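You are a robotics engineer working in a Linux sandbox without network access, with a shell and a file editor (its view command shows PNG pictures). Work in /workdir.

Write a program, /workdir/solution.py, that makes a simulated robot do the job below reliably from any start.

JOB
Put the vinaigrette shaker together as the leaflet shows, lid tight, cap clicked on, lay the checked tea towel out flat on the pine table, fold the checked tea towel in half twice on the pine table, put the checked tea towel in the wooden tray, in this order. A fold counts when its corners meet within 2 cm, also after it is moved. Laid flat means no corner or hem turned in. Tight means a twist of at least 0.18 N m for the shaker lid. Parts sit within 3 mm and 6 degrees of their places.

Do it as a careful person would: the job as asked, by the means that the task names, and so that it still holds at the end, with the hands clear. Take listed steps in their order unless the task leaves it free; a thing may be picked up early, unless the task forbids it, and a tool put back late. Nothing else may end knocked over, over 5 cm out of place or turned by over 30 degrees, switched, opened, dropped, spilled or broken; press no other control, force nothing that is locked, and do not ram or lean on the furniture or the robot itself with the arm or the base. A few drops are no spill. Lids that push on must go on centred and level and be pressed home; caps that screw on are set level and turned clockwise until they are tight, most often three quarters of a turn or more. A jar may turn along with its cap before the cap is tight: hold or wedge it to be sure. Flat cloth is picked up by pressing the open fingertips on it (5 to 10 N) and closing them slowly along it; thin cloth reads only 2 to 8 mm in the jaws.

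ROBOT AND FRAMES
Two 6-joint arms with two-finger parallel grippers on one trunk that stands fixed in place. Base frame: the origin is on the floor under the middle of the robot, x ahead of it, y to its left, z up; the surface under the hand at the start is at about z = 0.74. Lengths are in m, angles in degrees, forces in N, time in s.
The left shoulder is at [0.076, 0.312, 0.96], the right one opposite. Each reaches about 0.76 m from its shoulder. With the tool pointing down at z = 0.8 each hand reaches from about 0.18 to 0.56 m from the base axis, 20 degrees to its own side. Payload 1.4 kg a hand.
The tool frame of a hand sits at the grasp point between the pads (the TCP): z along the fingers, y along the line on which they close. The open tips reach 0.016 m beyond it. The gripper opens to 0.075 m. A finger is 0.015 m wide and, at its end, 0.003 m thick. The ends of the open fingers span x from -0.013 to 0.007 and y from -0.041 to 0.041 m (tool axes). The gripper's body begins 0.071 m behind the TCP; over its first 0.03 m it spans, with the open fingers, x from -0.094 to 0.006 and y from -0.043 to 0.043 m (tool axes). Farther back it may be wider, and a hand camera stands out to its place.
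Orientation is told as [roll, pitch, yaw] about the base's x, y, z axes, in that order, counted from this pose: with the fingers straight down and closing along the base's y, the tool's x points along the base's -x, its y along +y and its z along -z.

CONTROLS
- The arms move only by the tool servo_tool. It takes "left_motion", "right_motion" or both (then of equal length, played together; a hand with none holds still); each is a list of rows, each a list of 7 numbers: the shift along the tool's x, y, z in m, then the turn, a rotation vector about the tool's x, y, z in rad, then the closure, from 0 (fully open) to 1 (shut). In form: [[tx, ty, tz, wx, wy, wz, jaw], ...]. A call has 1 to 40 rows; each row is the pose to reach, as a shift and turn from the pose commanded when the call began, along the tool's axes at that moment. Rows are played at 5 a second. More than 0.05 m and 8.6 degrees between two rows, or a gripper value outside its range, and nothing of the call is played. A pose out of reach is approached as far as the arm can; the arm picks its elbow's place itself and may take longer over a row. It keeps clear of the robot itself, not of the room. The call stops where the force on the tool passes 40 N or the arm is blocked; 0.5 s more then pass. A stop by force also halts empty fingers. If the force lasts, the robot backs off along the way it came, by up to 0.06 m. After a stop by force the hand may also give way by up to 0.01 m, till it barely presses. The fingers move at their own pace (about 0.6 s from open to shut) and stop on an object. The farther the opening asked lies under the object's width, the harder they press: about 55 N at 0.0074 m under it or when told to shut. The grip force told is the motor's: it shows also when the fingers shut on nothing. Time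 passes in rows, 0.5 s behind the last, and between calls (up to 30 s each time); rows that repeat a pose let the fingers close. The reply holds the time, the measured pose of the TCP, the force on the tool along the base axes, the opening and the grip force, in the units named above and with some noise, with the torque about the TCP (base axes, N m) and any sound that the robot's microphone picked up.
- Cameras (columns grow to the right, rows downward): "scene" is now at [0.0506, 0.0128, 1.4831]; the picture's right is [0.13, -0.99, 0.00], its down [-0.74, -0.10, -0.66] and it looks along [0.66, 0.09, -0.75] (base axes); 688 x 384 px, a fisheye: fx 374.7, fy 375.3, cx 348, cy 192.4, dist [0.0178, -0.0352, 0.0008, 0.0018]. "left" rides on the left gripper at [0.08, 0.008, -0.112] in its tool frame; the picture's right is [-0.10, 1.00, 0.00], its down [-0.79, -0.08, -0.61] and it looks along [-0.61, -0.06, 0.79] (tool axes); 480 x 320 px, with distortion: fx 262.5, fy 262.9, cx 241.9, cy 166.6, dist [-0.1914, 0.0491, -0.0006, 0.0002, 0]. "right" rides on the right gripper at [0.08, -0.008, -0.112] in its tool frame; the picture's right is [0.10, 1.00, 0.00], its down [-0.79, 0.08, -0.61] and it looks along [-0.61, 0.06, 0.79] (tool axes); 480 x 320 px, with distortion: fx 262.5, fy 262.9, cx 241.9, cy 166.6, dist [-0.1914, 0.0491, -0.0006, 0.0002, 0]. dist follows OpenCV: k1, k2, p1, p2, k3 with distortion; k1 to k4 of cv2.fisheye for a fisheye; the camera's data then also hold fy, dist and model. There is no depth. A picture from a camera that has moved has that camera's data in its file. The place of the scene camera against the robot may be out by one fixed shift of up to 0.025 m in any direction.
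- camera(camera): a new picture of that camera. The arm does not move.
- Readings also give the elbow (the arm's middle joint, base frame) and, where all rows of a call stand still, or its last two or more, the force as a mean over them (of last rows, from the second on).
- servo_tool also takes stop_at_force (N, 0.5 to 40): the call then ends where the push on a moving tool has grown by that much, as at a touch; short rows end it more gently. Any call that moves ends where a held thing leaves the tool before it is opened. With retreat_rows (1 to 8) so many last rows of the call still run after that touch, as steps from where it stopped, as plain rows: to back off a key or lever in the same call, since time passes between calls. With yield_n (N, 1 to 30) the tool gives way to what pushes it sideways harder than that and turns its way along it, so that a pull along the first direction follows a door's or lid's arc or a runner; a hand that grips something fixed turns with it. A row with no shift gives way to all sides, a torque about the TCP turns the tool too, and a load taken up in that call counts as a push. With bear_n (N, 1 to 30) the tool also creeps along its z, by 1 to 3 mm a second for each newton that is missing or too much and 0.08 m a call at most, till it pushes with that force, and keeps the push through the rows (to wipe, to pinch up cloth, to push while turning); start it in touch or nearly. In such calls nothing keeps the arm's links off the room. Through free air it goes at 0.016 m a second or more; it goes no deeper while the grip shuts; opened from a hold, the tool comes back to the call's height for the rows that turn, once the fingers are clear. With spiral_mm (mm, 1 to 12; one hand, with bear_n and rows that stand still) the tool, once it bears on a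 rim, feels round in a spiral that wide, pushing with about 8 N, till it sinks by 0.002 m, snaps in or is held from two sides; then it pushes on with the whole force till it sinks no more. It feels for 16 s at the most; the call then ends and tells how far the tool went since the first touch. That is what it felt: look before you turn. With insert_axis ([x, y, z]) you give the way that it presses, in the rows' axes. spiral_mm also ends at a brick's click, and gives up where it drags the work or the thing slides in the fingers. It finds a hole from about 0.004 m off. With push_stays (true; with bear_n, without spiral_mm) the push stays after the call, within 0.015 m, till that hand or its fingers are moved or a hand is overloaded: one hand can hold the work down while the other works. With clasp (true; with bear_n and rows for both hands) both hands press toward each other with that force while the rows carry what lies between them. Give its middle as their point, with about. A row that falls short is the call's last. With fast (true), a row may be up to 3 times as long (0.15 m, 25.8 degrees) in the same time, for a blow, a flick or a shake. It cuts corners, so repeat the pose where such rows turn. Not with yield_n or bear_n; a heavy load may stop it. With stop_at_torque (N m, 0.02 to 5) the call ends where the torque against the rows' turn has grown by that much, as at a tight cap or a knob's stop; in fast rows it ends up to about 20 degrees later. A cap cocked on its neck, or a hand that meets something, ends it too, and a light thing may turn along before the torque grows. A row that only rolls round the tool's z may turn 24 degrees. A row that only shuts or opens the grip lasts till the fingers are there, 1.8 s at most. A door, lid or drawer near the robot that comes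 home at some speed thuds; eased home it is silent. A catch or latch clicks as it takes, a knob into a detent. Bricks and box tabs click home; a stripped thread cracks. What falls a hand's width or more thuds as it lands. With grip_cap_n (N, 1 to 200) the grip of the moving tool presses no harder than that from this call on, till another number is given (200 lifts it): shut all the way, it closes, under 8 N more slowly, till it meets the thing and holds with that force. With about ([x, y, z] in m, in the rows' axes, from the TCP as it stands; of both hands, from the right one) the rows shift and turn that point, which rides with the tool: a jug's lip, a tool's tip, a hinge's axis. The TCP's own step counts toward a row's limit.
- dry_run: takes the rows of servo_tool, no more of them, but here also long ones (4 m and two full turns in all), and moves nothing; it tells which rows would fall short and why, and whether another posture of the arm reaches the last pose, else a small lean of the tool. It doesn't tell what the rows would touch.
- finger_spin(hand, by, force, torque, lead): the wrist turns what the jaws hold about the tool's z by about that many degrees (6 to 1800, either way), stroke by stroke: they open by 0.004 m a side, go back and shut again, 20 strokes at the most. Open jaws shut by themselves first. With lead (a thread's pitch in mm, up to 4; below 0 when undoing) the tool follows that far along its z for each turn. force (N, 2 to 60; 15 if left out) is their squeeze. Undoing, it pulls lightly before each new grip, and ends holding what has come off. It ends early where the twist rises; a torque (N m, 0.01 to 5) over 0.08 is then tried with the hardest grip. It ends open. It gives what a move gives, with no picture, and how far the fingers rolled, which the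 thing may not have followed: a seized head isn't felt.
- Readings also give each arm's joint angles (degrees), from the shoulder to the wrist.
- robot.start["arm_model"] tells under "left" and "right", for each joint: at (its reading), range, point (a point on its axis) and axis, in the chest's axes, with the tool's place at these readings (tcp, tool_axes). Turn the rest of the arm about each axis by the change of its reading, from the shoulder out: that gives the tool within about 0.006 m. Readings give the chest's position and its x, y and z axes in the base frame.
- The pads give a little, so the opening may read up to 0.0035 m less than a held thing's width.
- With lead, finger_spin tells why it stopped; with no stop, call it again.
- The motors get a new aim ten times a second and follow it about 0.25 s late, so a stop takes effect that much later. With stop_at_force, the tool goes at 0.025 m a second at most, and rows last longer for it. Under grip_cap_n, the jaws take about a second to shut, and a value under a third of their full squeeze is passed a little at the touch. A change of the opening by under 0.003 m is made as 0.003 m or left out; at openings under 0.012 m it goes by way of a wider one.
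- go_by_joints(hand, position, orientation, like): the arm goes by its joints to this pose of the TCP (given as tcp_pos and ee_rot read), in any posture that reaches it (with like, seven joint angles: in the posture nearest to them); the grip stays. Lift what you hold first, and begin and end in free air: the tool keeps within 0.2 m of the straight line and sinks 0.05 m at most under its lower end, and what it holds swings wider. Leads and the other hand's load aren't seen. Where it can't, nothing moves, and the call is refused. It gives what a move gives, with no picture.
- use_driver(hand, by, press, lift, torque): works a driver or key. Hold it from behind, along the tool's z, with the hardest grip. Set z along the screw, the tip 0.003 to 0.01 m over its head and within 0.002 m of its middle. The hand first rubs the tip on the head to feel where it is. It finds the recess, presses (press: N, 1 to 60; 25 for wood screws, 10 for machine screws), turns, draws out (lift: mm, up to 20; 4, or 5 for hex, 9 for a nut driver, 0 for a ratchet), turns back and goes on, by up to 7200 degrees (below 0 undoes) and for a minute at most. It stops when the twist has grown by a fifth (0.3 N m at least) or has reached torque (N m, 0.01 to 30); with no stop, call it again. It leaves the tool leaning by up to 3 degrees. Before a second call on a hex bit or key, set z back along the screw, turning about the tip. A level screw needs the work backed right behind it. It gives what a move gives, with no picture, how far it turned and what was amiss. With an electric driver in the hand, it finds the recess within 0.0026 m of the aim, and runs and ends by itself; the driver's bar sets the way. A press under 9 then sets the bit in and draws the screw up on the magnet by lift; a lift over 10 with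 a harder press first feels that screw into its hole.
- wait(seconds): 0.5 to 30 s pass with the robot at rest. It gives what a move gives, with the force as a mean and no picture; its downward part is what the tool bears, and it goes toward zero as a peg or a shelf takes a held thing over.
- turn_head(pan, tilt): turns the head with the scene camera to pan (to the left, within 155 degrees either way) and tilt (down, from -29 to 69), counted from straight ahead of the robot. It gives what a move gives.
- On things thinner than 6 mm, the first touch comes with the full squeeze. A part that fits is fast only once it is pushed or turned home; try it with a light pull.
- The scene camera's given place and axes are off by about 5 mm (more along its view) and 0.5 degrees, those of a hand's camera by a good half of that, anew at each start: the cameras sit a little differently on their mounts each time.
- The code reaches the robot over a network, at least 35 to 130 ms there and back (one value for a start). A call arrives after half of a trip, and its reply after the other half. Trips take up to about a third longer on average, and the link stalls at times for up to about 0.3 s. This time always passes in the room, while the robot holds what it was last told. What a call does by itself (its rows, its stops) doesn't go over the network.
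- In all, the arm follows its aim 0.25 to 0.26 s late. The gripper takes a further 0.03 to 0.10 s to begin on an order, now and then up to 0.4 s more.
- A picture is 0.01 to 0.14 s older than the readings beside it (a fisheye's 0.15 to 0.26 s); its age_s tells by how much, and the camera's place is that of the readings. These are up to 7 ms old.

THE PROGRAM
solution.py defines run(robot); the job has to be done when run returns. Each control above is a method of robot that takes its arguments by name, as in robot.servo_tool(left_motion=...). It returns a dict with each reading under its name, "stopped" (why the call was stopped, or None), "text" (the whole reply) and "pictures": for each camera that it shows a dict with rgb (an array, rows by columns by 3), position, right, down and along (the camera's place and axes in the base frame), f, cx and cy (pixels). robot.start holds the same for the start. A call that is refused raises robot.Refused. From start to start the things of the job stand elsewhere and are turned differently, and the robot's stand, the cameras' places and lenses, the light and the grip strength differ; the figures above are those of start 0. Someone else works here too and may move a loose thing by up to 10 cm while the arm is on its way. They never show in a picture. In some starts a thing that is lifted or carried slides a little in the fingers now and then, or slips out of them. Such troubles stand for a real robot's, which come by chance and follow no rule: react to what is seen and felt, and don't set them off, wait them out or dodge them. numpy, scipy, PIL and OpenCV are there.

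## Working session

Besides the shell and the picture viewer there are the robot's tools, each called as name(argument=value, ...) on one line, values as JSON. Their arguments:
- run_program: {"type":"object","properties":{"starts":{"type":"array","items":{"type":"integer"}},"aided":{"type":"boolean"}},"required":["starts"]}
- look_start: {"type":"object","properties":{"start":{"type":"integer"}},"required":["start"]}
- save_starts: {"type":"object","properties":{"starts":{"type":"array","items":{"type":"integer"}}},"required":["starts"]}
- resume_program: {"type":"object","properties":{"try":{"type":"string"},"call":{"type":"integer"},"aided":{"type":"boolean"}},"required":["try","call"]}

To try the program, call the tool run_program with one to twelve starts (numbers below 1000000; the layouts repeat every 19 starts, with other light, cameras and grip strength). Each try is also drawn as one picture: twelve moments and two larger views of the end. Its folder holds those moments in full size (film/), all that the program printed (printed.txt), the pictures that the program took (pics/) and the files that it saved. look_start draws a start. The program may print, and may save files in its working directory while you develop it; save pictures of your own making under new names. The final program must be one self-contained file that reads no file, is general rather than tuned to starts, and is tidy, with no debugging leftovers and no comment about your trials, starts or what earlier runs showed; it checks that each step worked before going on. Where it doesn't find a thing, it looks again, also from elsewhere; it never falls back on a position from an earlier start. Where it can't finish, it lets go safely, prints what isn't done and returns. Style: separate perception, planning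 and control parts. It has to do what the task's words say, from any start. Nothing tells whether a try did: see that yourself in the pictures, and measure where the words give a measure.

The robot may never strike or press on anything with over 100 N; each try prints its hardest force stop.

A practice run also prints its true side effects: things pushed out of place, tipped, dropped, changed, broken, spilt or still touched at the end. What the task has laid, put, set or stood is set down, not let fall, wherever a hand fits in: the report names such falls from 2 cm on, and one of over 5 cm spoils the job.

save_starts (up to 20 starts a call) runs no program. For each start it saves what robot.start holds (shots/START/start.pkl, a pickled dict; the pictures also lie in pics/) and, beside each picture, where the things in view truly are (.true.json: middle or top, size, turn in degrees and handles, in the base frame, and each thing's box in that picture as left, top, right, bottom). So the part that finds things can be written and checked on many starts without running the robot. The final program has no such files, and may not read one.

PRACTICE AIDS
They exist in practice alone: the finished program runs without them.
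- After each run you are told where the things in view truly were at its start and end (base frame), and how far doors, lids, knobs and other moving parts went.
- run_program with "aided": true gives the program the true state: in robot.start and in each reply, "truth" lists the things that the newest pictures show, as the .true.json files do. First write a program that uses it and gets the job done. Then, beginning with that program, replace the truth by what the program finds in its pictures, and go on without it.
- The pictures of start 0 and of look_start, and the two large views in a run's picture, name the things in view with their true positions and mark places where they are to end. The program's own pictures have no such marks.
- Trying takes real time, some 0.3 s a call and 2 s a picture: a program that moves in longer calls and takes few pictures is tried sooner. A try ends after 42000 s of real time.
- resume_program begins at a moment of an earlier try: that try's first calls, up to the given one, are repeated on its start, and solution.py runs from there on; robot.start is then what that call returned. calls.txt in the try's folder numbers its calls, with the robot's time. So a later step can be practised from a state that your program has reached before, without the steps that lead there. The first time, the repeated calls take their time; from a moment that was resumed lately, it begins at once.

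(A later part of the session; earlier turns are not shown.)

run_program(starts=[29,30,31,32,33,34,35,37,36], aided=true)

```text
start 29: the program ran to its end; ended at 105 s after 46 calls; force stops 0; side effects: none; picture: runs/020_start29/film.png
truly, at the start (base frame, m): vinaigrette shaker middle [0.458, 0.108, 0.8], turned -180.0 degrees; strainer insert middle [0.391, 0.342, 0.752], turned 60.0 degrees; shaker lid middle [0.251, 0.28, 0.766], turned 120.0 degrees; spout cap middle [0.321, 0.061, 0.748], turned -24.0 degrees; checked tea towel middle [0.406, -0.083, 0.765], its own corners [[0.442, -0.136, 0.741], [0.28, -0.06, 0.742], [0.319, -0.151, 0.741], [0.585, -0.033, 0.741]], 16% lying open; linen tray top [0.348, -0.493, 0.745], turned -86.0 degrees; prep board middle [0.355, 0.25, 0.743], turned -90.0 degrees; wooden tray middle [0.348, -0.493, 0.755], turned -86.0 degrees
truly, at the end (base frame, m): vinaigrette shaker middle [0.458, 0.108, 0.8], turned -180.0 degrees; strainer insert middle [0.391, 0.342, 0.752], turned 60.0 degrees; shaker lid middle [0.251, 0.28, 0.766], turned 120.0 degrees; spout cap middle [0.321, 0.061, 0.748], turned -24.0 degrees; checked tea towel middle [0.406, -0.083, 0.765], its own corners [[0.442, -0.136, 0.741], [0.28, -0.06, 0.742], [0.319, -0.151, 0.741], [0.585, -0.033, 0.741]], 16% lying open; pine table top [0.535, -0.1, 0.74], turned -90.0 degrees; linen tray top [0.348, -0.493, 0.745], turned -86.0 degrees; wooden tray middle [0.348, -0.493, 0.755], turned -86.0 degrees; prep board middle [0.355, 0.25, 0.743], turned -90.0 degrees
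[28] Slab(centre=array([0.354, 0.249]), yaw=(0.11778656502201007), size=(0.24, 0.17)) [0.355, 0.25, 0.743] -90
real 97 calls 46

start 30: the program ran to its end; ended at 104 s after 46 calls; force stops 0; side effects: none; picture: runs/020_start30/film.png
truly, at the start (base frame, m): vinaigrette shaker middle [0.38, 0.198, 0.807], turned 29.0 degrees; strainer insert middle [0.457, 0.336, 0.753], turned 102.0 degrees; shaker lid middle [0.321, 0.326, 0.766], turned 98.0 degrees; spout cap middle [0.302, 0.161, 0.755], turned 169.0 degrees; checked tea towel middle [0.365, -0.093, 0.767], its own corners [[0.377, -0.157, 0.741], [0.25, -0.033, 0.741], [0.262, -0.141, 0.741], [0.549, -0.107, 0.741]], 16% lying open; pine table top [0.535, -0.1, 0.74], turned -90.0 degrees; linen tray top [0.321, -0.473, 0.745], turned -95.0 degrees; prep board middle [0.355, 0.248, 0.743], turned -86.0 degrees
truly, at the end (base frame, m): vinaigrette shaker middle [0.38, 0.198, 0.807], turned 29.0 degrees; strainer insert middle [0.457, 0.336, 0.753], turned 102.0 degrees; shaker lid middle [0.321, 0.326, 0.766], turned 98.0 degrees; spout cap middle [0.302, 0.161, 0.755], turned 169.0 degrees; checked tea towel middle [0.365, -0.093, 0.767], its own corners [[0.377, -0.157, 0.741], [0.25, -0.033, 0.741], [0.262, -0.141, 0.741], [0.549, -0.107, 0.741]], 16% lying open; pine table top [0.535, -0.1, 0.74], turned -90.0 degrees; linen tray top [0.321, -0.473, 0.745], turned -95.0 degrees; wooden tray middle [0.321, -0.473, 0.755], turned -95.0 degrees; prep board middle [0.355, 0.248, 0.743], turned -86.0 degrees
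[28] Slab(centre=array([0.354, 0.247]), yaw=(3.768852477963751), size=(0.24, 0.17)) [0.355, 0.248, 0.743] -86
real 97 calls 46

start 31: the program ran to its end; ended at 89 s after 40 calls; force stops 0; side effects: none; picture: runs/020_start31/film.png
truly, at the start (base frame, m): vinaigrette shaker middle [0.509, 0.074, 0.767], turned -155.0 degrees; strainer insert middle [0.448, 0.303, 0.754], turned 159.0 degrees; shaker lid middle [0.282, 0.337, 0.766], turned -8.0 degrees; spout cap middle [0.346, 0.157, 0.753], turned 35.0 degrees; checked tea towel middle [0.399, -0.081, 0.766], its own corners [[0.431, -0.139, 0.741], [0.279, -0.05, 0.741], [0.314, -0.144, 0.741], [0.57, -0.023, 0.741]], 16% lying open; pine table top [0.535, -0.1, 0.74], turned -90.0 degrees; linen tray top [0.352, -0.455, 0.745], turned -83.0 degrees; prep board middle [0.36, 0.251, 0.743], turned -91.0 degrees
truly, at the end (base frame, m): vinaigrette shaker middle [0.509, 0.074, 0.767], turned -155.0 degrees; strainer insert middle [0.448, 0.303, 0.754], turned 159.0 degrees; shaker lid middle [0.282, 0.337, 0.766], turned -8.0 degrees; spout cap middle [0.346, 0.157, 0.753], turned 35.0 degrees; checked tea towel middle [0.399, -0.081, 0.766], its own corners [[0.431, -0.139, 0.741], [0.279, -0.05, 0.741], [0.314, -0.144, 0.741], [0.57, -0.023, 0.741]], 16% lying open; pine table top [0.535, -0.1, 0.74], turned -90.0 degrees; linen tray top [0.352, -0.455, 0.745], turned -83.0 degrees; prep board middle [0.36, 0.251, 0.743], turned -91.0 degrees; wooden tray middle [0.352, -0.455, 0.755], turned -83.0 degrees
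[28] Slab(centre=array([0.359, 0.25 ]), yaw=(-1.7075960558665855), size=(0.24, 0.17)) [0.36, 0.251, 0.743] -91
[40] Traceback (most recent call last):
  File "solution.py", line 872, in debug_run
    try: body(robot)
         ~~~~^^^^^^^
  File "solution.py", line 885, in body
    rig.follow({L:[reaching(L,at_height(L.target.p,0.93),bearing(-L.target.R[:,0])),P.raised(0.02),P]},hold=3); rig.look(L)
    ~~~~~~~~~~^^^^^^^^^^^^^^^^^^^^^^^^^^^^^^^^^^^^^^^^^^^^^^^^^^^^^^^^^^^^^^^^^^^^^^^^^^^^^^^^^^^^^^^^^^^^^^^^
  File "solution.py", line 692, in follow
    raise Trouble(f"a pose is out of the {arm.name} arm's reach")
<run_path>.Trouble: a pose is out of the left arm's reach

real 81 calls 40

start 32: the program ran to its end; ended at 103 s after 46 calls; force stops 0; side effects: none; picture: runs/020_start32/film.png
truly, at the start (base frame, m): vinaigrette shaker middle [0.437, 0.268, 0.807], turned -147.0 degrees; strainer insert middle [0.399, 0.439, 0.753], turned 103.0 degrees; shaker lid middle [0.306, 0.414, 0.766], turned -23.0 degrees; spout cap middle [0.327, 0.158, 0.748], turned -173.0 degrees; checked tea towel middle [0.364, -0.018, 0.769], its own corners [[0.379, -0.076, 0.741], [0.249, 0.04, 0.741], [0.273, -0.06, 0.753], [0.561, -0.004, 0.741]], 16% lying open; pine table top [0.535, 0.0, 0.74], turned -90.0 degrees; linen tray top [0.329, -0.378, 0.745], turned -81.0 degrees; prep board middle [0.355, 0.35, 0.743], turned -90.0 degrees; wooden tray middle [0.329, -0.378, 0.755], turned -81.0 degrees
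truly, at the end (base frame, m): vinaigrette shaker middle [0.437, 0.268, 0.807], turned -147.0 degrees; strainer insert middle [0.399, 0.439, 0.753], turned 103.0 degrees; shaker lid middle [0.306, 0.414, 0.766], turned -23.0 degrees; spout cap middle [0.327, 0.158, 0.748], turned -173.0 degrees; checked tea towel middle [0.364, -0.018, 0.769], its own corners [[0.379, -0.076, 0.741], [0.249, 0.04, 0.741], [0.273, -0.06, 0.753], [0.561, -0.004, 0.741]], 16% lying open; pine table top [0.535, 0.0, 0.74], turned -90.0 degrees; linen tray top [0.329, -0.378, 0.745], turned -81.0 degrees; wooden tray middle [0.329, -0.378, 0.755], turned -81.0 degrees; prep board middle [0.355, 0.35, 0.743], turned -90.0 degrees
[28] Slab(centre=array([0.353, 0.349]), yaw=(-0.20205483720784953), size=(0.24, 0.17)) [0.355, 0.35, 0.743] -90
real 95 calls 46

start 33: the program ran to its end; ended at 102 s after 46 calls; force stops 0; side effects: none; picture: runs/020_start33/film.png
truly, at the start (base frame, m): vinaigrette shaker middle [0.465, 0.147, 0.807], turned 35.0 degrees; strainer insert middle [0.414, 0.263, 0.754], turned -36.0 degrees; shaker lid middle [0.304, 0.223, 0.766], turned -93.0 degrees; spout cap middle [0.31, 0.013, 0.748], turned -18.0 degrees; checked tea towel middle [0.363, -0.129, 0.768], its own corners [[0.392, -0.19, 0.741], [0.242, -0.096, 0.741], [0.293, -0.183, 0.745], [0.542, -0.084, 0.741]], 16% lying open; pine table top [0.535, -0.15, 0.74], turned -90.0 degrees; linen tray top [0.32, -0.508, 0.745], turned -90.0 degrees; prep board middle [0.362, 0.185, 0.743], turned -93.0 degrees; wooden tray middle [0.32, -0.508, 0.755], turned -90.0 degrees
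truly, at the end (base frame, m): vinaigrette shaker middle [0.465, 0.147, 0.807], turned 35.0 degrees; strainer insert middle [0.414, 0.263, 0.754], turned -36.0 degrees; shaker lid middle [0.304, 0.223, 0.766], turned -93.0 degrees; spout cap middle [0.31, 0.013, 0.748], turned -18.0 degrees; checked tea towel middle [0.363, -0.129, 0.768], its own corners [[0.392, -0.19, 0.741], [0.242, -0.096, 0.741], [0.293, -0.183, 0.745], [0.542, -0.084, 0.741]], 16% lying open; pine table top [0.535, -0.15, 0.74], turned -90.0 degrees; linen tray top [0.32, -0.508, 0.745], turned -90.0 degrees; wooden tray middle [0.32, -0.508, 0.755], turned -90.0 degrees; prep board middle [0.362, 0.185, 0.743], turned -93.0 degrees
[28] Slab(centre=array([0.359, 0.183]), yaw=(-3.6864623624539044), size=(0.24, 0.17)) [0.362, 0.185, 0.743] -93
real 93 calls 46

start 34: the program ran to its end; ended at 91 s after 40 calls; force stops 0; side effects: none; picture: runs/020_start34/film.png
truly, at the start (base frame, m): vinaigrette shaker middle [0.51, 0.137, 0.8], turned -5.0 degrees; strainer insert middle [0.44, 0.343, 0.754], turned -102.0 degrees; shaker lid middle [0.313, 0.318, 0.766], turned -173.0 degrees; spout cap middle [0.289, 0.113, 0.748], turned 113.0 degrees; checked tea towel middle [0.403, -0.118, 0.764], its own corners [[0.426, -0.178, 0.741], [0.28, -0.075, 0.741], [0.32, -0.17, 0.75], [0.581, -0.08, 0.741]], 17% lying open; pine table top [0.535, -0.1, 0.74], turned -90.0 degrees; linen tray top [0.357, -0.484, 0.745], turned -79.0 degrees; prep board middle [0.344, 0.274, 0.743], turned -79.0 degrees
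truly, at the end (base frame, m): vinaigrette shaker middle [0.51, 0.137, 0.8], turned -5.0 degrees; strainer insert middle [0.44, 0.343, 0.754], turned -102.0 degrees; shaker lid middle [0.313, 0.318, 0.766], turned -173.0 degrees; spout cap middle [0.289, 0.113, 0.748], turned 113.0 degrees; checked tea towel middle [0.403, -0.118, 0.764], its own corners [[0.426, -0.178, 0.741], [0.28, -0.075, 0.741], [0.32, -0.17, 0.75], [0.581, -0.08, 0.741]], 17% lying open; pine table top [0.535, -0.1, 0.74], turned -90.0 degrees; linen tray top [0.357, -0.484, 0.745], turned -79.0 degrees; prep board middle [0.344, 0.274, 0.743], turned -79.0 degrees; wooden tray middle [0.357, -0.484, 0.755], turned -79.0 degrees
[28] Slab(centre=array([0.343, 0.273]), yaw=(10.73244242848998), size=(0.24, 0.17)) [0.344, 0.274, 0.743] -79
[40] Traceback (most recent call last):
  File "solution.py", line 872, in debug_run
    try: body(robot)
         ~~~~^^^^^^^
  File "solution.py", line 885, in body
    rig.follow({L:[reaching(L,at_height(L.target.p,0.93),bearing(-L.target.R[:,0])),P.raised(0.02),P]},hold=3); rig.look(L)
    ~~~~~~~~~~^^^^^^^^^^^^^^^^^^^^^^^^^^^^^^^^^^^^^^^^^^^^^^^^^^^^^^^^^^^^^^^^^^^^^^^^^^^^^^^^^^^^^^^^^^^^^^^^
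  File "solution.py", line 692, in follow
    raise Trouble(f"a pose is out of the {arm.name} arm's reach")
<run_path>.Trouble: a pose is out of the left arm's reach

real 81 calls 40

start 35: the program ran to its end; ended at 106 s after 46 calls; force stops 0; side effects: none; picture: runs/020_start35/film.png
truly, at the start (base frame, m): vinaigrette shaker middle [0.387, -0.028, 0.8], turned 142.0 degrees; strainer insert middle [0.367, 0.234, 0.754], turned -14.0 degrees; shaker lid middle [0.485, 0.213, 0.764], turned -16.0 degrees; spout cap middle [0.331, 0.096, 0.755], turned 177.0 degrees; checked tea towel middle [0.419, -0.219, 0.763], its own corners [[0.443, -0.276, 0.741], [0.299, -0.169, 0.741], [0.334, -0.27, 0.749], [0.609, -0.188, 0.742]], 17% lying open; pine table top [0.535, -0.2, 0.74], turned -90.0 degrees; linen tray top [0.335, -0.552, 0.745], turned -80.0 degrees; prep board middle [0.353, 0.152, 0.743], turned -91.0 degrees; wooden tray middle [0.335, -0.552, 0.755], turned -80.0 degrees; shaker leaflet middle [0.73, -0.132, 0.873], turned -107.0 degrees
truly, at the end (base frame, m): vinaigrette shaker middle [0.387, -0.028, 0.8], turned 142.0 degrees; strainer insert middle [0.367, 0.234, 0.754], turned -14.0 degrees; shaker lid middle [0.485, 0.213, 0.764], turned -16.0 degrees; spout cap middle [0.331, 0.096, 0.755], turned 177.0 degrees; checked tea towel middle [0.419, -0.219, 0.763], its own corners [[0.443, -0.276, 0.741], [0.299, -0.169, 0.741], [0.334, -0.27, 0.749], [0.609, -0.188, 0.742]], 17% lying open; pine table top [0.535, -0.2, 0.74], turned -90.0 degrees; linen tray top [0.335, -0.552, 0.745], turned -80.0 degrees; wooden tray middle [0.335, -0.552, 0.755], turned -80.0 degrees
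[28] Slab(centre=array([0.352, 0.15 ]), yaw=(-1.1559994157002154), size=(0.24, 0.17)) [0.353, 0.152, 0.743] -91
real 97 calls 46

start 37: the program ran to its end; ended at 104 s after 46 calls; force stops 0; side effects: none; picture: runs/020_start37/film.png
truly, at the start (base frame, m): vinaigrette shaker middle [0.419, 0.075, 0.807], turned 136.0 degrees; strainer insert middle [0.47, 0.217, 0.754], turned -52.0 degrees; shaker lid middle [0.308, 0.17, 0.766], turned 96.0 degrees; spout cap middle [0.291, -0.061, 0.748], turned 94.0 degrees; checked tea towel middle [0.359, -0.156, 0.766], its own corners [[0.372, -0.222, 0.741], [0.252, -0.096, 0.741], [0.272, -0.195, 0.744], [0.553, -0.144, 0.742]], 16% lying open; pine table top [0.535, -0.2, 0.74], turned -90.0 degrees; linen tray top [0.344, -0.56, 0.745], turned -75.0 degrees; prep board middle [0.355, 0.15, 0.743], turned -90.0 degrees; wooden tray middle [0.344, -0.56, 0.755], turned -75.0 degrees
truly, at the end (base frame, m): vinaigrette shaker middle [0.419, 0.075, 0.807], turned 136.0 degrees; strainer insert middle [0.47, 0.217, 0.754], turned -52.0 degrees; shaker lid middle [0.308, 0.17, 0.766], turned 96.0 degrees; spout cap middle [0.291, -0.061, 0.748], turned 94.0 degrees; checked tea towel middle [0.359, -0.156, 0.766], its own corners [[0.372, -0.222, 0.741], [0.252, -0.096, 0.741], [0.272, -0.195, 0.744], [0.553, -0.144, 0.742]], 16% lying open; pine table top [0.535, -0.2, 0.74], turned -90.0 degrees; linen tray top [0.344, -0.56, 0.745], turned -75.0 degrees; wooden tray middle [0.344, -0.56, 0.755], turned -75.0 degrees
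[28] Slab(centre=array([0.356, 0.148]), yaw=(-0.24739871318897935), size=(0.24, 0.17)) [0.355, 0.15, 0.743] -90
real 96 calls 46

start 36: the program ran to its end; ended at 105 s after 46 calls; force stops 0; side effects: none; picture: runs/020_start36/film.png
truly, at the start (base frame, m): vinaigrette shaker middle [0.412, 0.078, 0.767], turned -9.0 degrees; strainer insert middle [0.419, 0.279, 0.754], turned 81.0 degrees; shaker lid middle [0.32, 0.309, 0.766], turned -132.0 degrees; spout cap middle [0.344, 0.199, 0.755], turned 171.0 degrees; checked tea towel middle [0.355, -0.07, 0.765], its own corners [[0.375, -0.129, 0.741], [0.243, -0.02, 0.741], [0.276, -0.127, 0.746], [0.555, -0.071, 0.741]], 18% lying open; pine table top [0.535, -0.1, 0.74], turned -90.0 degrees; linen tray top [0.349, -0.45, 0.745], turned -76.0 degrees; prep board middle [0.355, 0.25, 0.743], turned -90.0 degrees; wooden tray middle [0.349, -0.45, 0.755], turned -76.0 degrees
truly, at the end (base frame, m): vinaigrette shaker middle [0.412, 0.078, 0.767], turned -9.0 degrees; strainer insert middle [0.419, 0.279, 0.754], turned 81.0 degrees; shaker lid middle [0.32, 0.309, 0.766], turned -132.0 degrees; spout cap middle [0.344, 0.199, 0.755], turned 171.0 degrees; checked tea towel middle [0.355, -0.07, 0.765], its own corners [[0.375, -0.129, 0.741], [0.243, -0.02, 0.741], [0.276, -0.127, 0.746], [0.555, -0.071, 0.741]], 18% lying open; pine table top [0.535, -0.1, 0.74], turned -90.0 degrees; linen tray top [0.349, -0.45, 0.745], turned -76.0 degrees; wooden tray middle [0.349, -0.45, 0.755], turned -76.0 degrees; prep board middle [0.355, 0.25, 0.743], turned -90.0 degrees
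[28] Slab(centre=array([0.353, 0.249]), yaw=(0.054137425960521283), size=(0.24, 0.17)) [0.355, 0.25, 0.743] -90
real 98 calls 46
```

```bash
cd /workdir/dev; cat > data.py <<'E'
from env import *
import os
NAMES=('vinaigrette shaker','strainer insert','shaker lid','spout cap')
def datasets(which=None):
    for s in which or range(19,38):
        L=load_log(f"{'014' if s<29 else '020'}_start{s}"); V=L['views']
        n,blob=L['states']['cal']; arms,err,extra=unplain(pickle.loads(blob)); board=extra if isinstance(extra,Slab) else extra[0]
        for i,v in enumerate(V[1:12]): v.hand=arms[1 if i<5 else 0].chain.true_pose(v.q,arms[1 if i<5 else 0].errors)
        yield s,board,V,arms
def crop(v,p,size=0.09,out=200):
    c=v.project(vec(p)); r=size/2*v.focal[0]/norm(vec(p)-v.pose.p); k=out/(2*r)
    M=np.array([[k,0,out/2-k*c[0]],[0,k,out/2-k*c[1]]]); return cv2.warpAffine(v.rgb,M,(out,out),flags=cv2.INTER_CUBIC),M
E
cat > p1.py <<'E'
from data import *
ims=[]
for s,board,V,arms in datasets([29,30,32,33,35,37,36]):
    for k,n in enumerate((NAMES[1],NAMES[2],NAMES[3],NAMES[0])):
        v=V[13+2*k+(s%2)]; ims.append((k,crop(v,v.truth[n]['centre'],(0.075,0.085,0.055,0.15)[k],190)[0]))
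ims.sort(key=lambda a:a[0]); show([i for k,i in ims],7)
E
python3 p1.py
```

```text
(no output)
```

View /workdir/view/a.png

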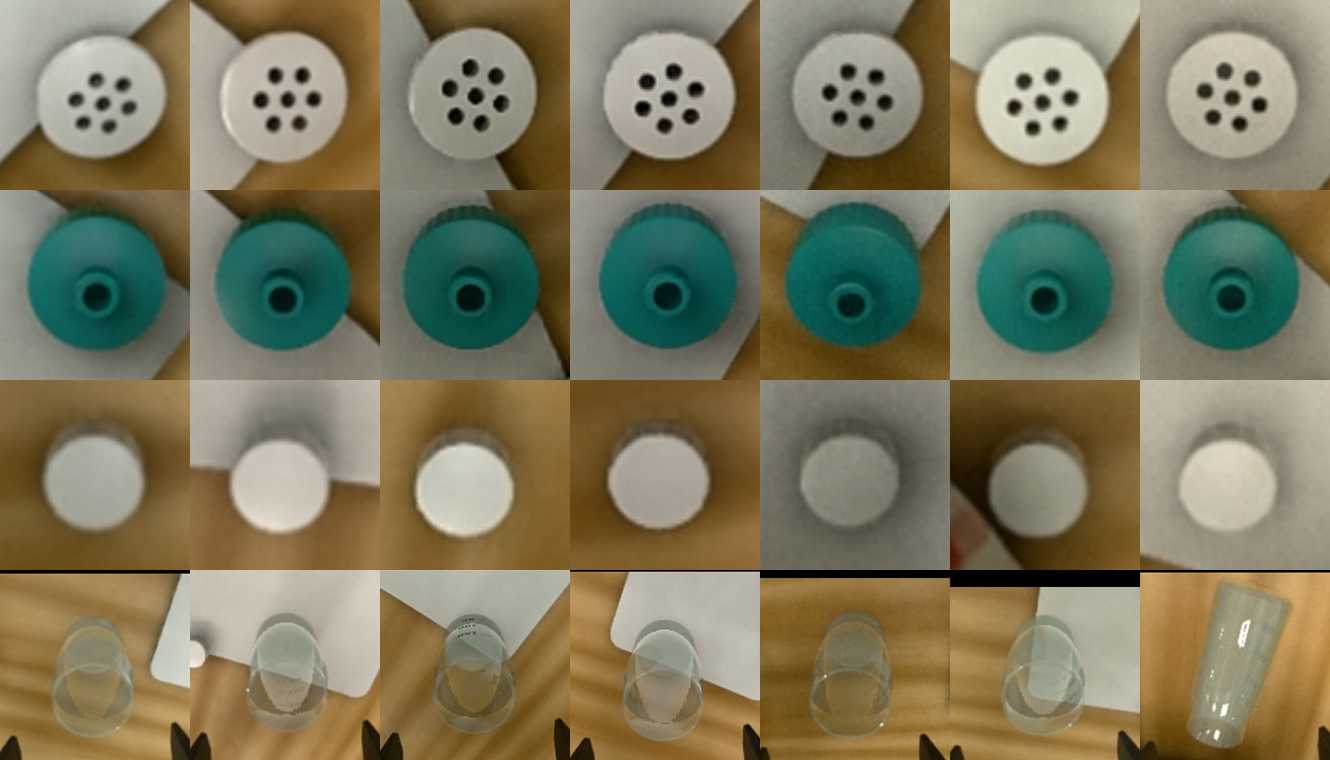

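```bash
cd /workdir/dev; cat > src/24_parts.py <<'E'


@dataclass(frozen=True)
class Kind:
    """A round part. Rings are (radius, height over its foot); a contour is the outline of some
    rings, with the cue that is high inside it."""
    name: str
    rings: tuple
    contours: tuple

    @property
    def radius(self):
        return max(radius for radius, _ in self.rings)

    @property
    def height(self):
        return self.rings[-1][1]


BOTTLE_RINGS = ((0.028, 0.001), (0.028, 0.094), (0.0245, 0.12))
LID_RINGS = ((0.0295, 0.0), (0.0295, 0.021), (0.0095, 0.038))
BOTTLE = Kind("bottle", BOTTLE_RINGS, (("glass", BOTTLE_RINGS),))
LID = Kind("lid", LID_RINGS, (("teal", LID_RINGS), ("hole", ((0.006, 0.038),))))
STRAINER = Kind("strainer", ((0.019, 0.0), (0.0245, 0.008), (0.0245, 0.014)),
                (("light", ((0.0245, 0.014),)), ("hole", ((0.0027, 0.014),))))
CAP = Kind("cap", ((0.0135, 0.0), (0.0135, 0.017)), (("light", ((0.0135, 0.017),)),))


def ring_points(rings, count=48):
    turns = np.linspace(0, 2 * np.pi, count, endpoint=False)
    return np.vstack([np.c_[r * np.cos(turns), r * np.sin(turns), np.full(count, h)] for r, h in rings])


@dataclass
class Part:
    """A part with the pose of its foot; the pose's z is the part's axis."""
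    kind: Kind
    pose: Pose

    @property
    def axis(self):
        return self.pose.R[:, 2]

    @property
    def tilt(self):
        return angle_between(self.axis, UP)

    @property
    def middle(self):
        return self.at(self.kind.height / 2)

    @property
    def top(self):
        return self.at(self.kind.height)

    def at(self, height):
        return self.pose.p + self.axis * height

    def surface(self):
        radii, heights = np.transpose(self.kind.rings)
        levels = np.linspace(0, self.kind.height, int(self.kind.height / 0.008) + 2)
        return self.pose.to_base(ring_points(zip(np.interp(levels, heights, radii), levels), 24))

    def footprint(self, grid):
        mask = np.zeros(grid.shape, np.uint8)
        hull = cv2.convexHull(grid.cells(self.surface())[:, ::-1].round().astype(np.int32))
        return cv2.fillConvexPoly(mask, hull, 1) > 0


def part_at(kind, middle, axis=UP):
    return Part(kind, Pose(vec(middle) - axis * kind.height / 2, rotation_between(UP, axis)))


class Cues:
    """Images of a view in which the parts stand out, each with a mask of where it tells nothing."""

    def __init__(self, view, board):
        colours = Colours(view)
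        self.view = view
        red, green = colours.image[..., 0], colours.image[..., 1]
        teal = np.clip((green - red) / (green + red + 25) * 2, 0, 1)
        fingers = grown(grown(colours.dark & (teal < 0.2) & (colours.brightness < 0.22), -3), 6)
        outline = view.project(np.insert(board.outline(0.01)[0], 2, TABLE + 0.004, axis=1))
        on_board = cv2.fillPoly(np.zeros(red.shape, np.uint8), [outline.round().astype(np.int32)], 1) > 0
        tint = colours.green - 0.33 * colours.blue
        plain = on_board & (colours.blue > 0.45)
        tint_of_board = np.median(tint[plain]) if plain.sum() > 200 else 0.0
        glass = np.where(on_board, (tint - tint_of_board) / 0.08, colours.blue / 0.35) * (teal < 0.3)
        light = green / colours.pine
        self.images = {"teal": teal, "light": light * 3, "hole": -np.log(light + 0.05), "glass": np.clip(glass, -0.3, 1.3)}
        self.blind = dict.fromkeys(self.images, fingers)
        self.blind["glass"] = fingers | grown(on_board, 3) & ~grown(on_board, -3)
        self.colours = colours

    def level(self, image, cue, grid, z):
        """An image on a level grid, with the weight that each cell's value deserves."""
        seen = self.view.from_above((~self.blind[cue]).astype(np.float32), grid, z)
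        return self.view.from_above(image.astype(np.float32), grid, z), seen * (seen > 0.95)


def outline_of(view, pose, rings, spacing=4.0):
    """Points, in the part's frame, on the outline of rings in a view, with their pixel normals."""
    points = ring_points(rings)
    pixels = view.project(pose.to_base(points))
    hull = cv2.convexHull(pixels.astype(np.float32), returnPoints=False)[:, 0]
    hull = np.append(hull, hull[0])
    marks = np.r_[0, np.cumsum(norm(np.diff(pixels[hull], axis=0)))]
    places = np.linspace(0, marks[-1], int(np.clip(marks[-1] / spacing, 8, 80)), endpoint=False)
    points = np.array([np.interp(places, marks, column) for column in points[hull].T]).T
    pixels = view.project(pose.to_base(points))
    along = unit(np.roll(pixels, -1, 0) - np.roll(pixels, 1, 0))
    return points, pixels, np.c_[along[:, 1], -along[:, 0]]


def fit_part(part, shots, spread, reaches=(9, 6, 4, 3, 2), rests_on=None):
    """Moves a part until its contours lie on the edges in the Cues `shots`.

    spread: how far it may shift (mm) along and turn (degrees) about its own axes.
    Returns the part and the share of its visible contours that the pictures bear out.
    """
    kind, middle = part.kind, UP * part.kind.height / 2

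    def posed(x):
        turn = rotation(vec(x[3:], 0))
        return part.pose.then(Pose(x[:3] / 1000 + middle - turn @ middle, turn))

    def priors(x):
        if rests_on is None:
            return x / spread
        return vec(x / spread, (posed(x).to_base(ring_points(kind.rings))[:, 2].min() - rests_on) / 0.0004)

    def misses(x):
        pose = posed(x)
        return np.concatenate([((view.project(pose.to_base(points)) - found) * normals).sum(1)
                               for view, points, found, normals in edges])

    x = np.zeros(5)
    for reach in reaches:
        edges, visible = [], 0
        for shot, (cue, rings) in itertools.product(shots, kind.contours):
            points, pixels, normals = outline_of(shot.view, posed(x), rings)
            offsets, falls = steepest_fall(shot.images[cue], pixels, normals, min(reach, 3) if cue == "hole" else reach)
            found = pixels + normals * offsets[:, None]
            seen = shot.view.shows(found) & (sample(shot.blind[cue].astype(np.float32), found) < 0.1)
            good = seen & (falls > 0.12)
            edges.append((shot.view, points[good], found[good], normals[good]))
            visible += seen.sum()
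        if sum(len(edge[1]) for edge in edges) < 8:
            return part, 0.0
        x = robust_fit(misses, priors, x, spread, max(reach / 4, 0.5), weight=0.4)
    return Part(kind, posed(x)), (abs(misses(x)) < 1.3).sum() / max(visible, 20)


def support_under(part, board):
    """The height of what the part's lowest point rests on."""
    if part.tilt > 60:
        on_board = max(board.distance(part.at(h)) for h in (0.02, 0.08)) < 0
    else:
        on_board = part.tilt < 7 and board.distance(part.middle) < 0.6 * part.kind.rings[0][0]
    return TABLE + BOARD_HEIGHT * on_board


def fit_resting(part, shots, board, reaches=(9, 6, 4, 3)):
    """Fits a part that stands, leans or lies on the table or the board."""
    free = 25.0 if abs(board.distance(part.middle)) < part.kind.radius + 0.01 or part.tilt > 7 else 3.0
    part, _ = fit_part(part, shots, vec(15, 15, 15 if part.tilt > 60 else 4, free, free), reaches)
    if part.tilt < 7:
        part, free = part_at(part.kind, part.middle), 0.01
    return fit_part(part, shots, vec(5, 5, 5, free, free), (3, 2), support_under(part, board))


SHELF = Grid((0.17, 0.68), (-0.30, 0.58), 0.002)


def blurred(image, radius):
    return cv2.filter2D(image.astype(np.float32), -1, disc(radius) / np.float32(disc(radius).sum()))


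def agreed(shots, cue, z, image=None, grid=SHELF):
    """The mean of all views' images on a level, low where few of them see it."""
    layers = [shot.level(image(shot) if image else shot.images[cue], cue, grid, z) for shot in shots]
    return sum(value * seen for value, seen in layers) / (sum(seen for _, seen in layers) + 0.5)


def lid_scores(shots):
    yield blurred(agreed(shots, "teal", TABLE + 0.02), 14), TABLE + 0.024, UP


def strainer_scores(shots):
    """Its holes are small dark spots in a pale disc."""
    def spots(shot):
        light = shot.images["light"]
        closed = cv2.morphologyEx(light, cv2.MORPH_CLOSE, disc(5))
        return (1 - light / (closed + 0.1)) * (grown(shot.colours.pale > 0.6, 3)) * (shot.images["teal"] < 0.2)

    for z in (TABLE + 0.014, TABLE + 0.021):
        holes, pale = agreed(shots, "light", z, spots), agreed(shots, "light", z, lambda shot: shot.colours.pale)
        yield 5 * (1.4 * blurred(holes, 7) - 0.4 * blurred(holes, 13) * 2) * blurred(pale, 11) ** 2, z - 0.007, UP


def cap_scores(shots):
    """Its top is a pale disc that is lighter than what lies round it, on every side."""
    for z in (TABLE + 0.017, TABLE + 0.024):
        light = agreed(shots, "light", z) / np.maximum(agreed(shots, "light", z, lambda shot: 0 * shot.colours.pale + 1), 0.1)
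        light = np.log(cv2.GaussianBlur(light, (0, 0), 0.8) + 0.1)
        steps = [ndimage.shift(light, -4.5 * way, order=1) - ndimage.shift(light, -9 * way, order=1)
                 for way in (heading(angle)[:2] for angle in range(0, 360, 30))]
        pale = agreed(shots, "light", z, lambda shot: shot.colours.pale)
        yield np.sort(np.clip(steps, -0.3, 0.2), axis=0)[:8].mean(0) * 8 * blurred(pale, 5) ** 2, z - 0.0085, UP


def bottle_scores(shots):
    def glass(shot):
        paper = (shot.colours.blue > 0.6) & (shot.images["glass"] > 1.25)
        return np.clip(shot.images["glass"], 0, 1) * ~paper

    low, middle, high = (agreed(shots, "glass", TABLE + h, glass) for h in (0.03, 0.06, 0.09))
    filled = np.minimum.reduce([blurred(layer, 12) for layer in (low, middle, high)])
    yield filled - 0.3 * blurred(middle, 30), TABLE + 0.063, UP
    offsets = (np.indices((81, 81)).transpose(1, 2, 0) - 40) * SHELF.cell
    for yaw in range(0, 180, 10):
        distance = Slab(np.zeros(2), yaw, (0.115, 0.052)).distance(offsets)
        inside, around = distance < 0, (distance > 0.004) & (distance < 0.016)
        kernel = (inside / inside.sum() - 0.7 * around / around.sum()).astype(np.float32)
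        yield cv2.filter2D(low.astype(np.float32), -1, kernel) - 0.15, TABLE + 0.028, heading(yaw)


SCORES = {LID: lid_scores, STRAINER: strainer_scores, BOTTLE: bottle_scores, CAP: cap_scores}


def find_part(kind, shots, board, taken):
    """Searches the views for a part, outside the cells `taken`. Returns it, or None."""
    guesses = []
    for score, z, axis in SCORES[kind](shots):
        score = np.where(taken, -1, score)
        cell = np.unravel_index(score.argmax(), score.shape)
        guesses.append((score[cell], vec(SHELF.place(cell), z), axis))
    score, middle, axis = max(guesses, key=lambda guess: guess[0])
    ways = [axis] if axis[2] else [axis, -axis]
    part, support = max((fit_resting(part_at(kind, middle, way), shots, board) for way in ways), key=lambda fit: fit[1])
    trace("find", kind.name, score, support, part.middle, part.tilt)  #DBG
    return part if score > 0.15 and support > 0.3 else None
E
python3 - <<'E'
from ed import *
sub('20_view.py','''    def points(self, z):
        xs, ys = np.arange(*self.x, self.cell), np.arange(*self.y, self.cell)
''','''    @property
    def shape(self):
        return tuple(round((high - low) / self.cell) for low, high in (self.x, self.y))

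    def points(self, z):
        xs, ys = (low + np.arange(count) * self.cell for (low, _), count in zip((self.x, self.y), self.shape))
''')
E
cat > p2.py <<'E'
from data import *
import time
KS=dict(zip(NAMES,(BOTTLE,STRAINER,LID,CAP)))
ims=[]
for s,board,V,arms in datasets([int(a) for a in sys.argv[1:]]):
    shots=[Cues(v,board) for v in V[:12]]
    for k in (LID,STRAINER,BOTTLE,CAP):
        t0=time.time(); m=np.max([a for a,_,_ in SCORES[k](shots)],0); print(k.name,m.max().round(2),round(time.time()-t0,1),end=' | ')
        im=cv2.applyColorMap(np.clip(m*255,0,255).astype(np.uint8),cv2.COLORMAP_TURBO)[...,::-1].copy()
        n=[a for a in NAMES if KS[a] is k][0]; c=SHELF.cells(V[0].truth[n]['centre']); cv2.circle(im,(int(c[1]),int(c[0])),22,(255,255,255),1)
        ims.append(im[::-1,::-1])
    print()
show(ims,4,0.75)
E
python3 p2.py 21 29 33 35 37
```

```text
lid 0.78 0.2 | strainer 0.34 0.8 | bottle 0.47 0.7 | cap 1.02 0.7 | 
lid 0.86 0.1 | strainer 0.26 0.5 | bottle 0.64 0.5 | cap 0.97 0.7 | 
lid 0.88 0.1 | strainer 0.59 0.5 | bottle 0.56 0.4 | cap 1.24 0.7 | 
lid 0.75 0.1 | strainer 0.49 0.5 | bottle 0.58 0.4 | cap 1.2 0.7 | 
lid 0.69 0.1 | strainer 0.3 0.5 | bottle 0.61 0.4 | cap 0.91 0.7 | 
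```

View /workdir/view/a.png

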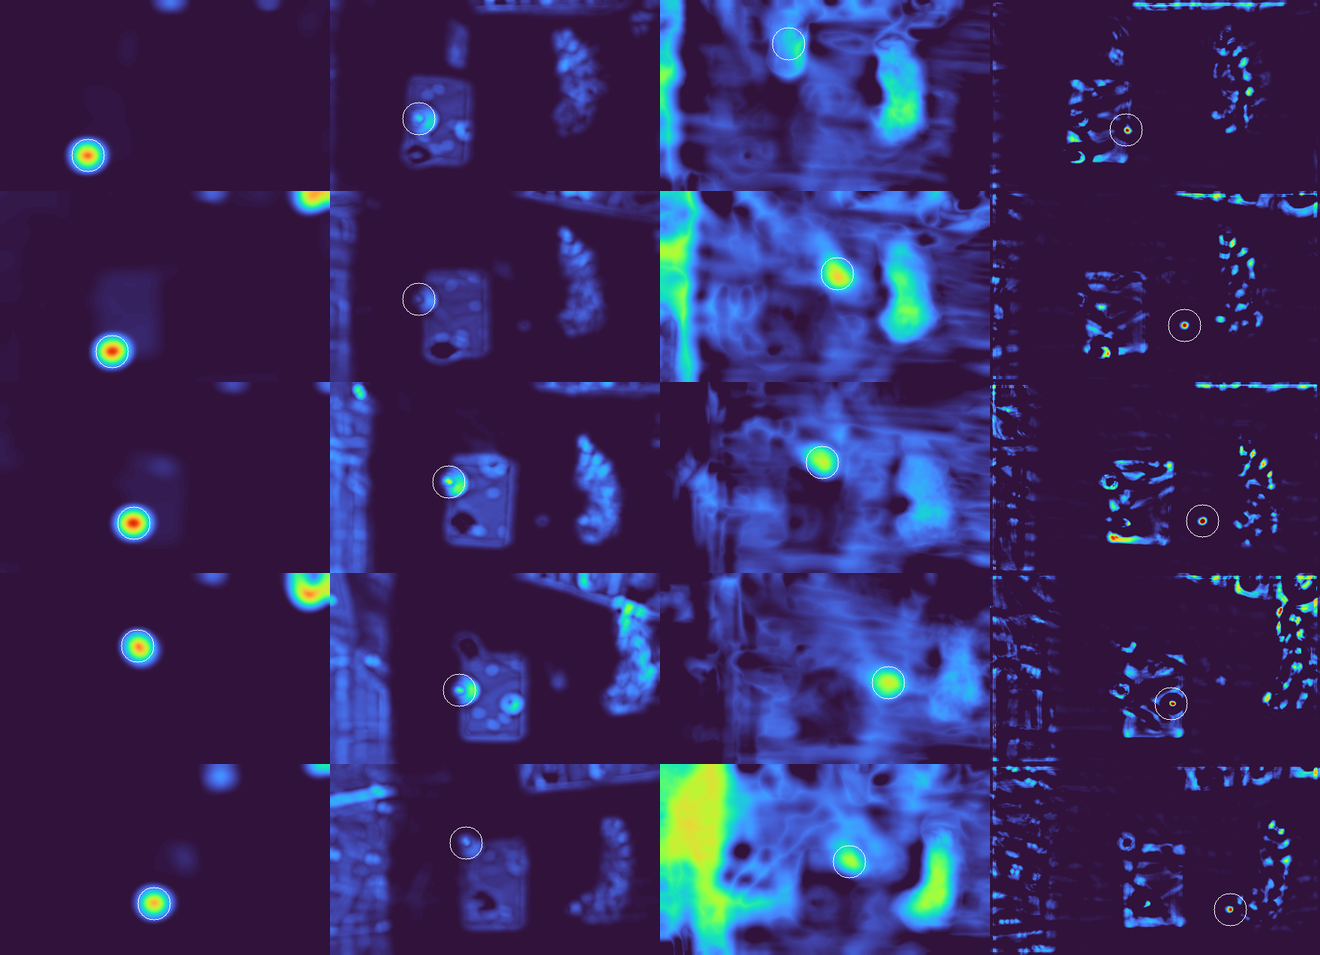

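```bash
cd /workdir/dev; cat > p3.py <<'E'
from data import *
ims=[]
for s,board,V,arms in datasets([20,24,29,35,37,33]):
    v=V[0]; c=Colours(v); G=WORKTOP; red=0.33*c.blue-c.green
    f=lambda a:v.from_above(a.astype(np.float32),G,TABLE+0.003)[::-1,::-1]
    ims.append(f(c.image).astype(np.uint8))
    ims.append(np.clip(np.dstack([f(red)*600+60,f(c.brightness)*150,f(c.blue)*200+60]),0,255).astype(np.uint8))
    t=v.truth['wooden tray']['centre']; p=v.project(vec(t)).astype(int); w=np.s_[p[1]-20:p[1]+20,p[0]-15:p[0]+15]
    print(s,'tray',*[np.percentile(a[w],[10,50,90]).round(2) for a in (red,c.brightness,c.blue)])
show(ims,4,1.0)
E
python3 p3.py
```

```text
20 tray [0.05 0.06 0.08] [0.76 0.86 0.91] [-0.06 -0.    0.05]
24 tray [0.05 0.06 0.07] [0.75 0.85 0.91] [-0.09 -0.03  0.02]
29 tray [0.03 0.04 0.05] [0.69 0.77 0.84] [-0.25 -0.17 -0.1 ]
35 tray [0.01 0.03 0.05] [0.69 0.77 0.83] [-0.34 -0.24 -0.16]
37 tray [0.05 0.06 0.07] [0.75 0.83 0.9 ] [-0.09 -0.02  0.04]
33 tray [0.04 0.05 0.07] [0.71 0.8  0.87] [-0.26 -0.16 -0.09]
```

View /workdir/view/a.png

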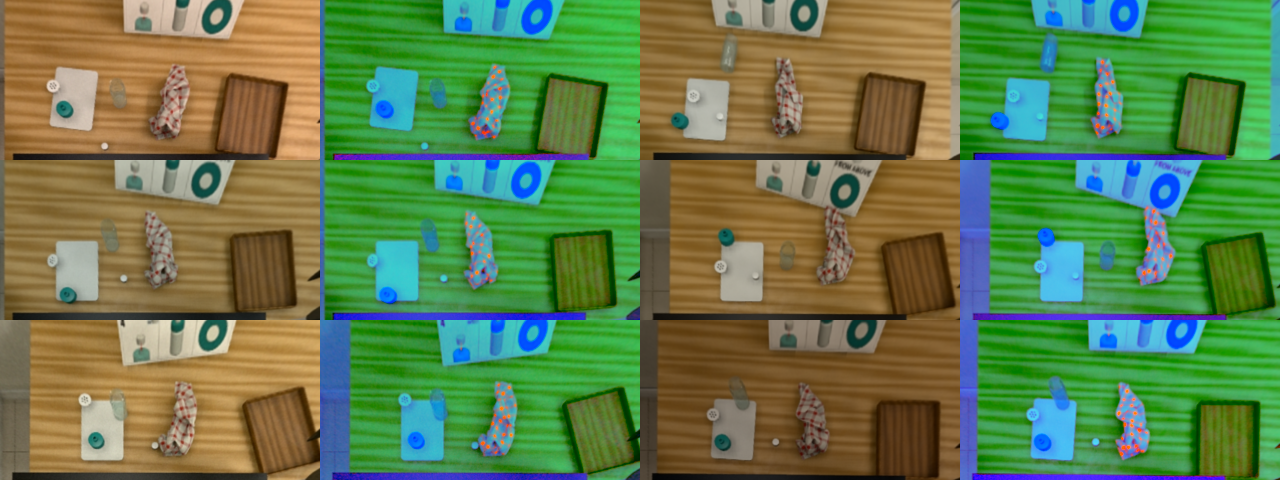

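```bash
cd /workdir/dev; cat > p4.py <<'E'
from data import *
ims=[]
for s,board,V,arms in datasets([20,24,29,35,37,33]):
  for v in (V[0],V[5]):
    c=Colours(v); red=0.33*c.blue-c.green
    H=np.histogram2d(red[~c.dark],c.blue[~c.dark],bins=(200,200),range=((-0.2,0.8),(-0.6,1.4)))[0]
    im=cv2.applyColorMap(np.clip(np.log1p(H)*45,0,255).astype(np.uint8),cv2.COLORMAP_TURBO)[::-1,:,::-1].copy()
    for r in (0,0.1,0.2,0.4): cv2.line(im,(0,int(199-(r+0.2)*200)),(199,int(199-(r+0.2)*200)),(255,255,255),1)
    for b in (0,0.5): cv2.line(im,(int((b+0.6)*100),0),(int((b+0.6)*100),199),(255,255,255),1)
    ims.append(im)
show(ims,6,1.0)
E
python3 p4.py
```

```text
(no output)
```

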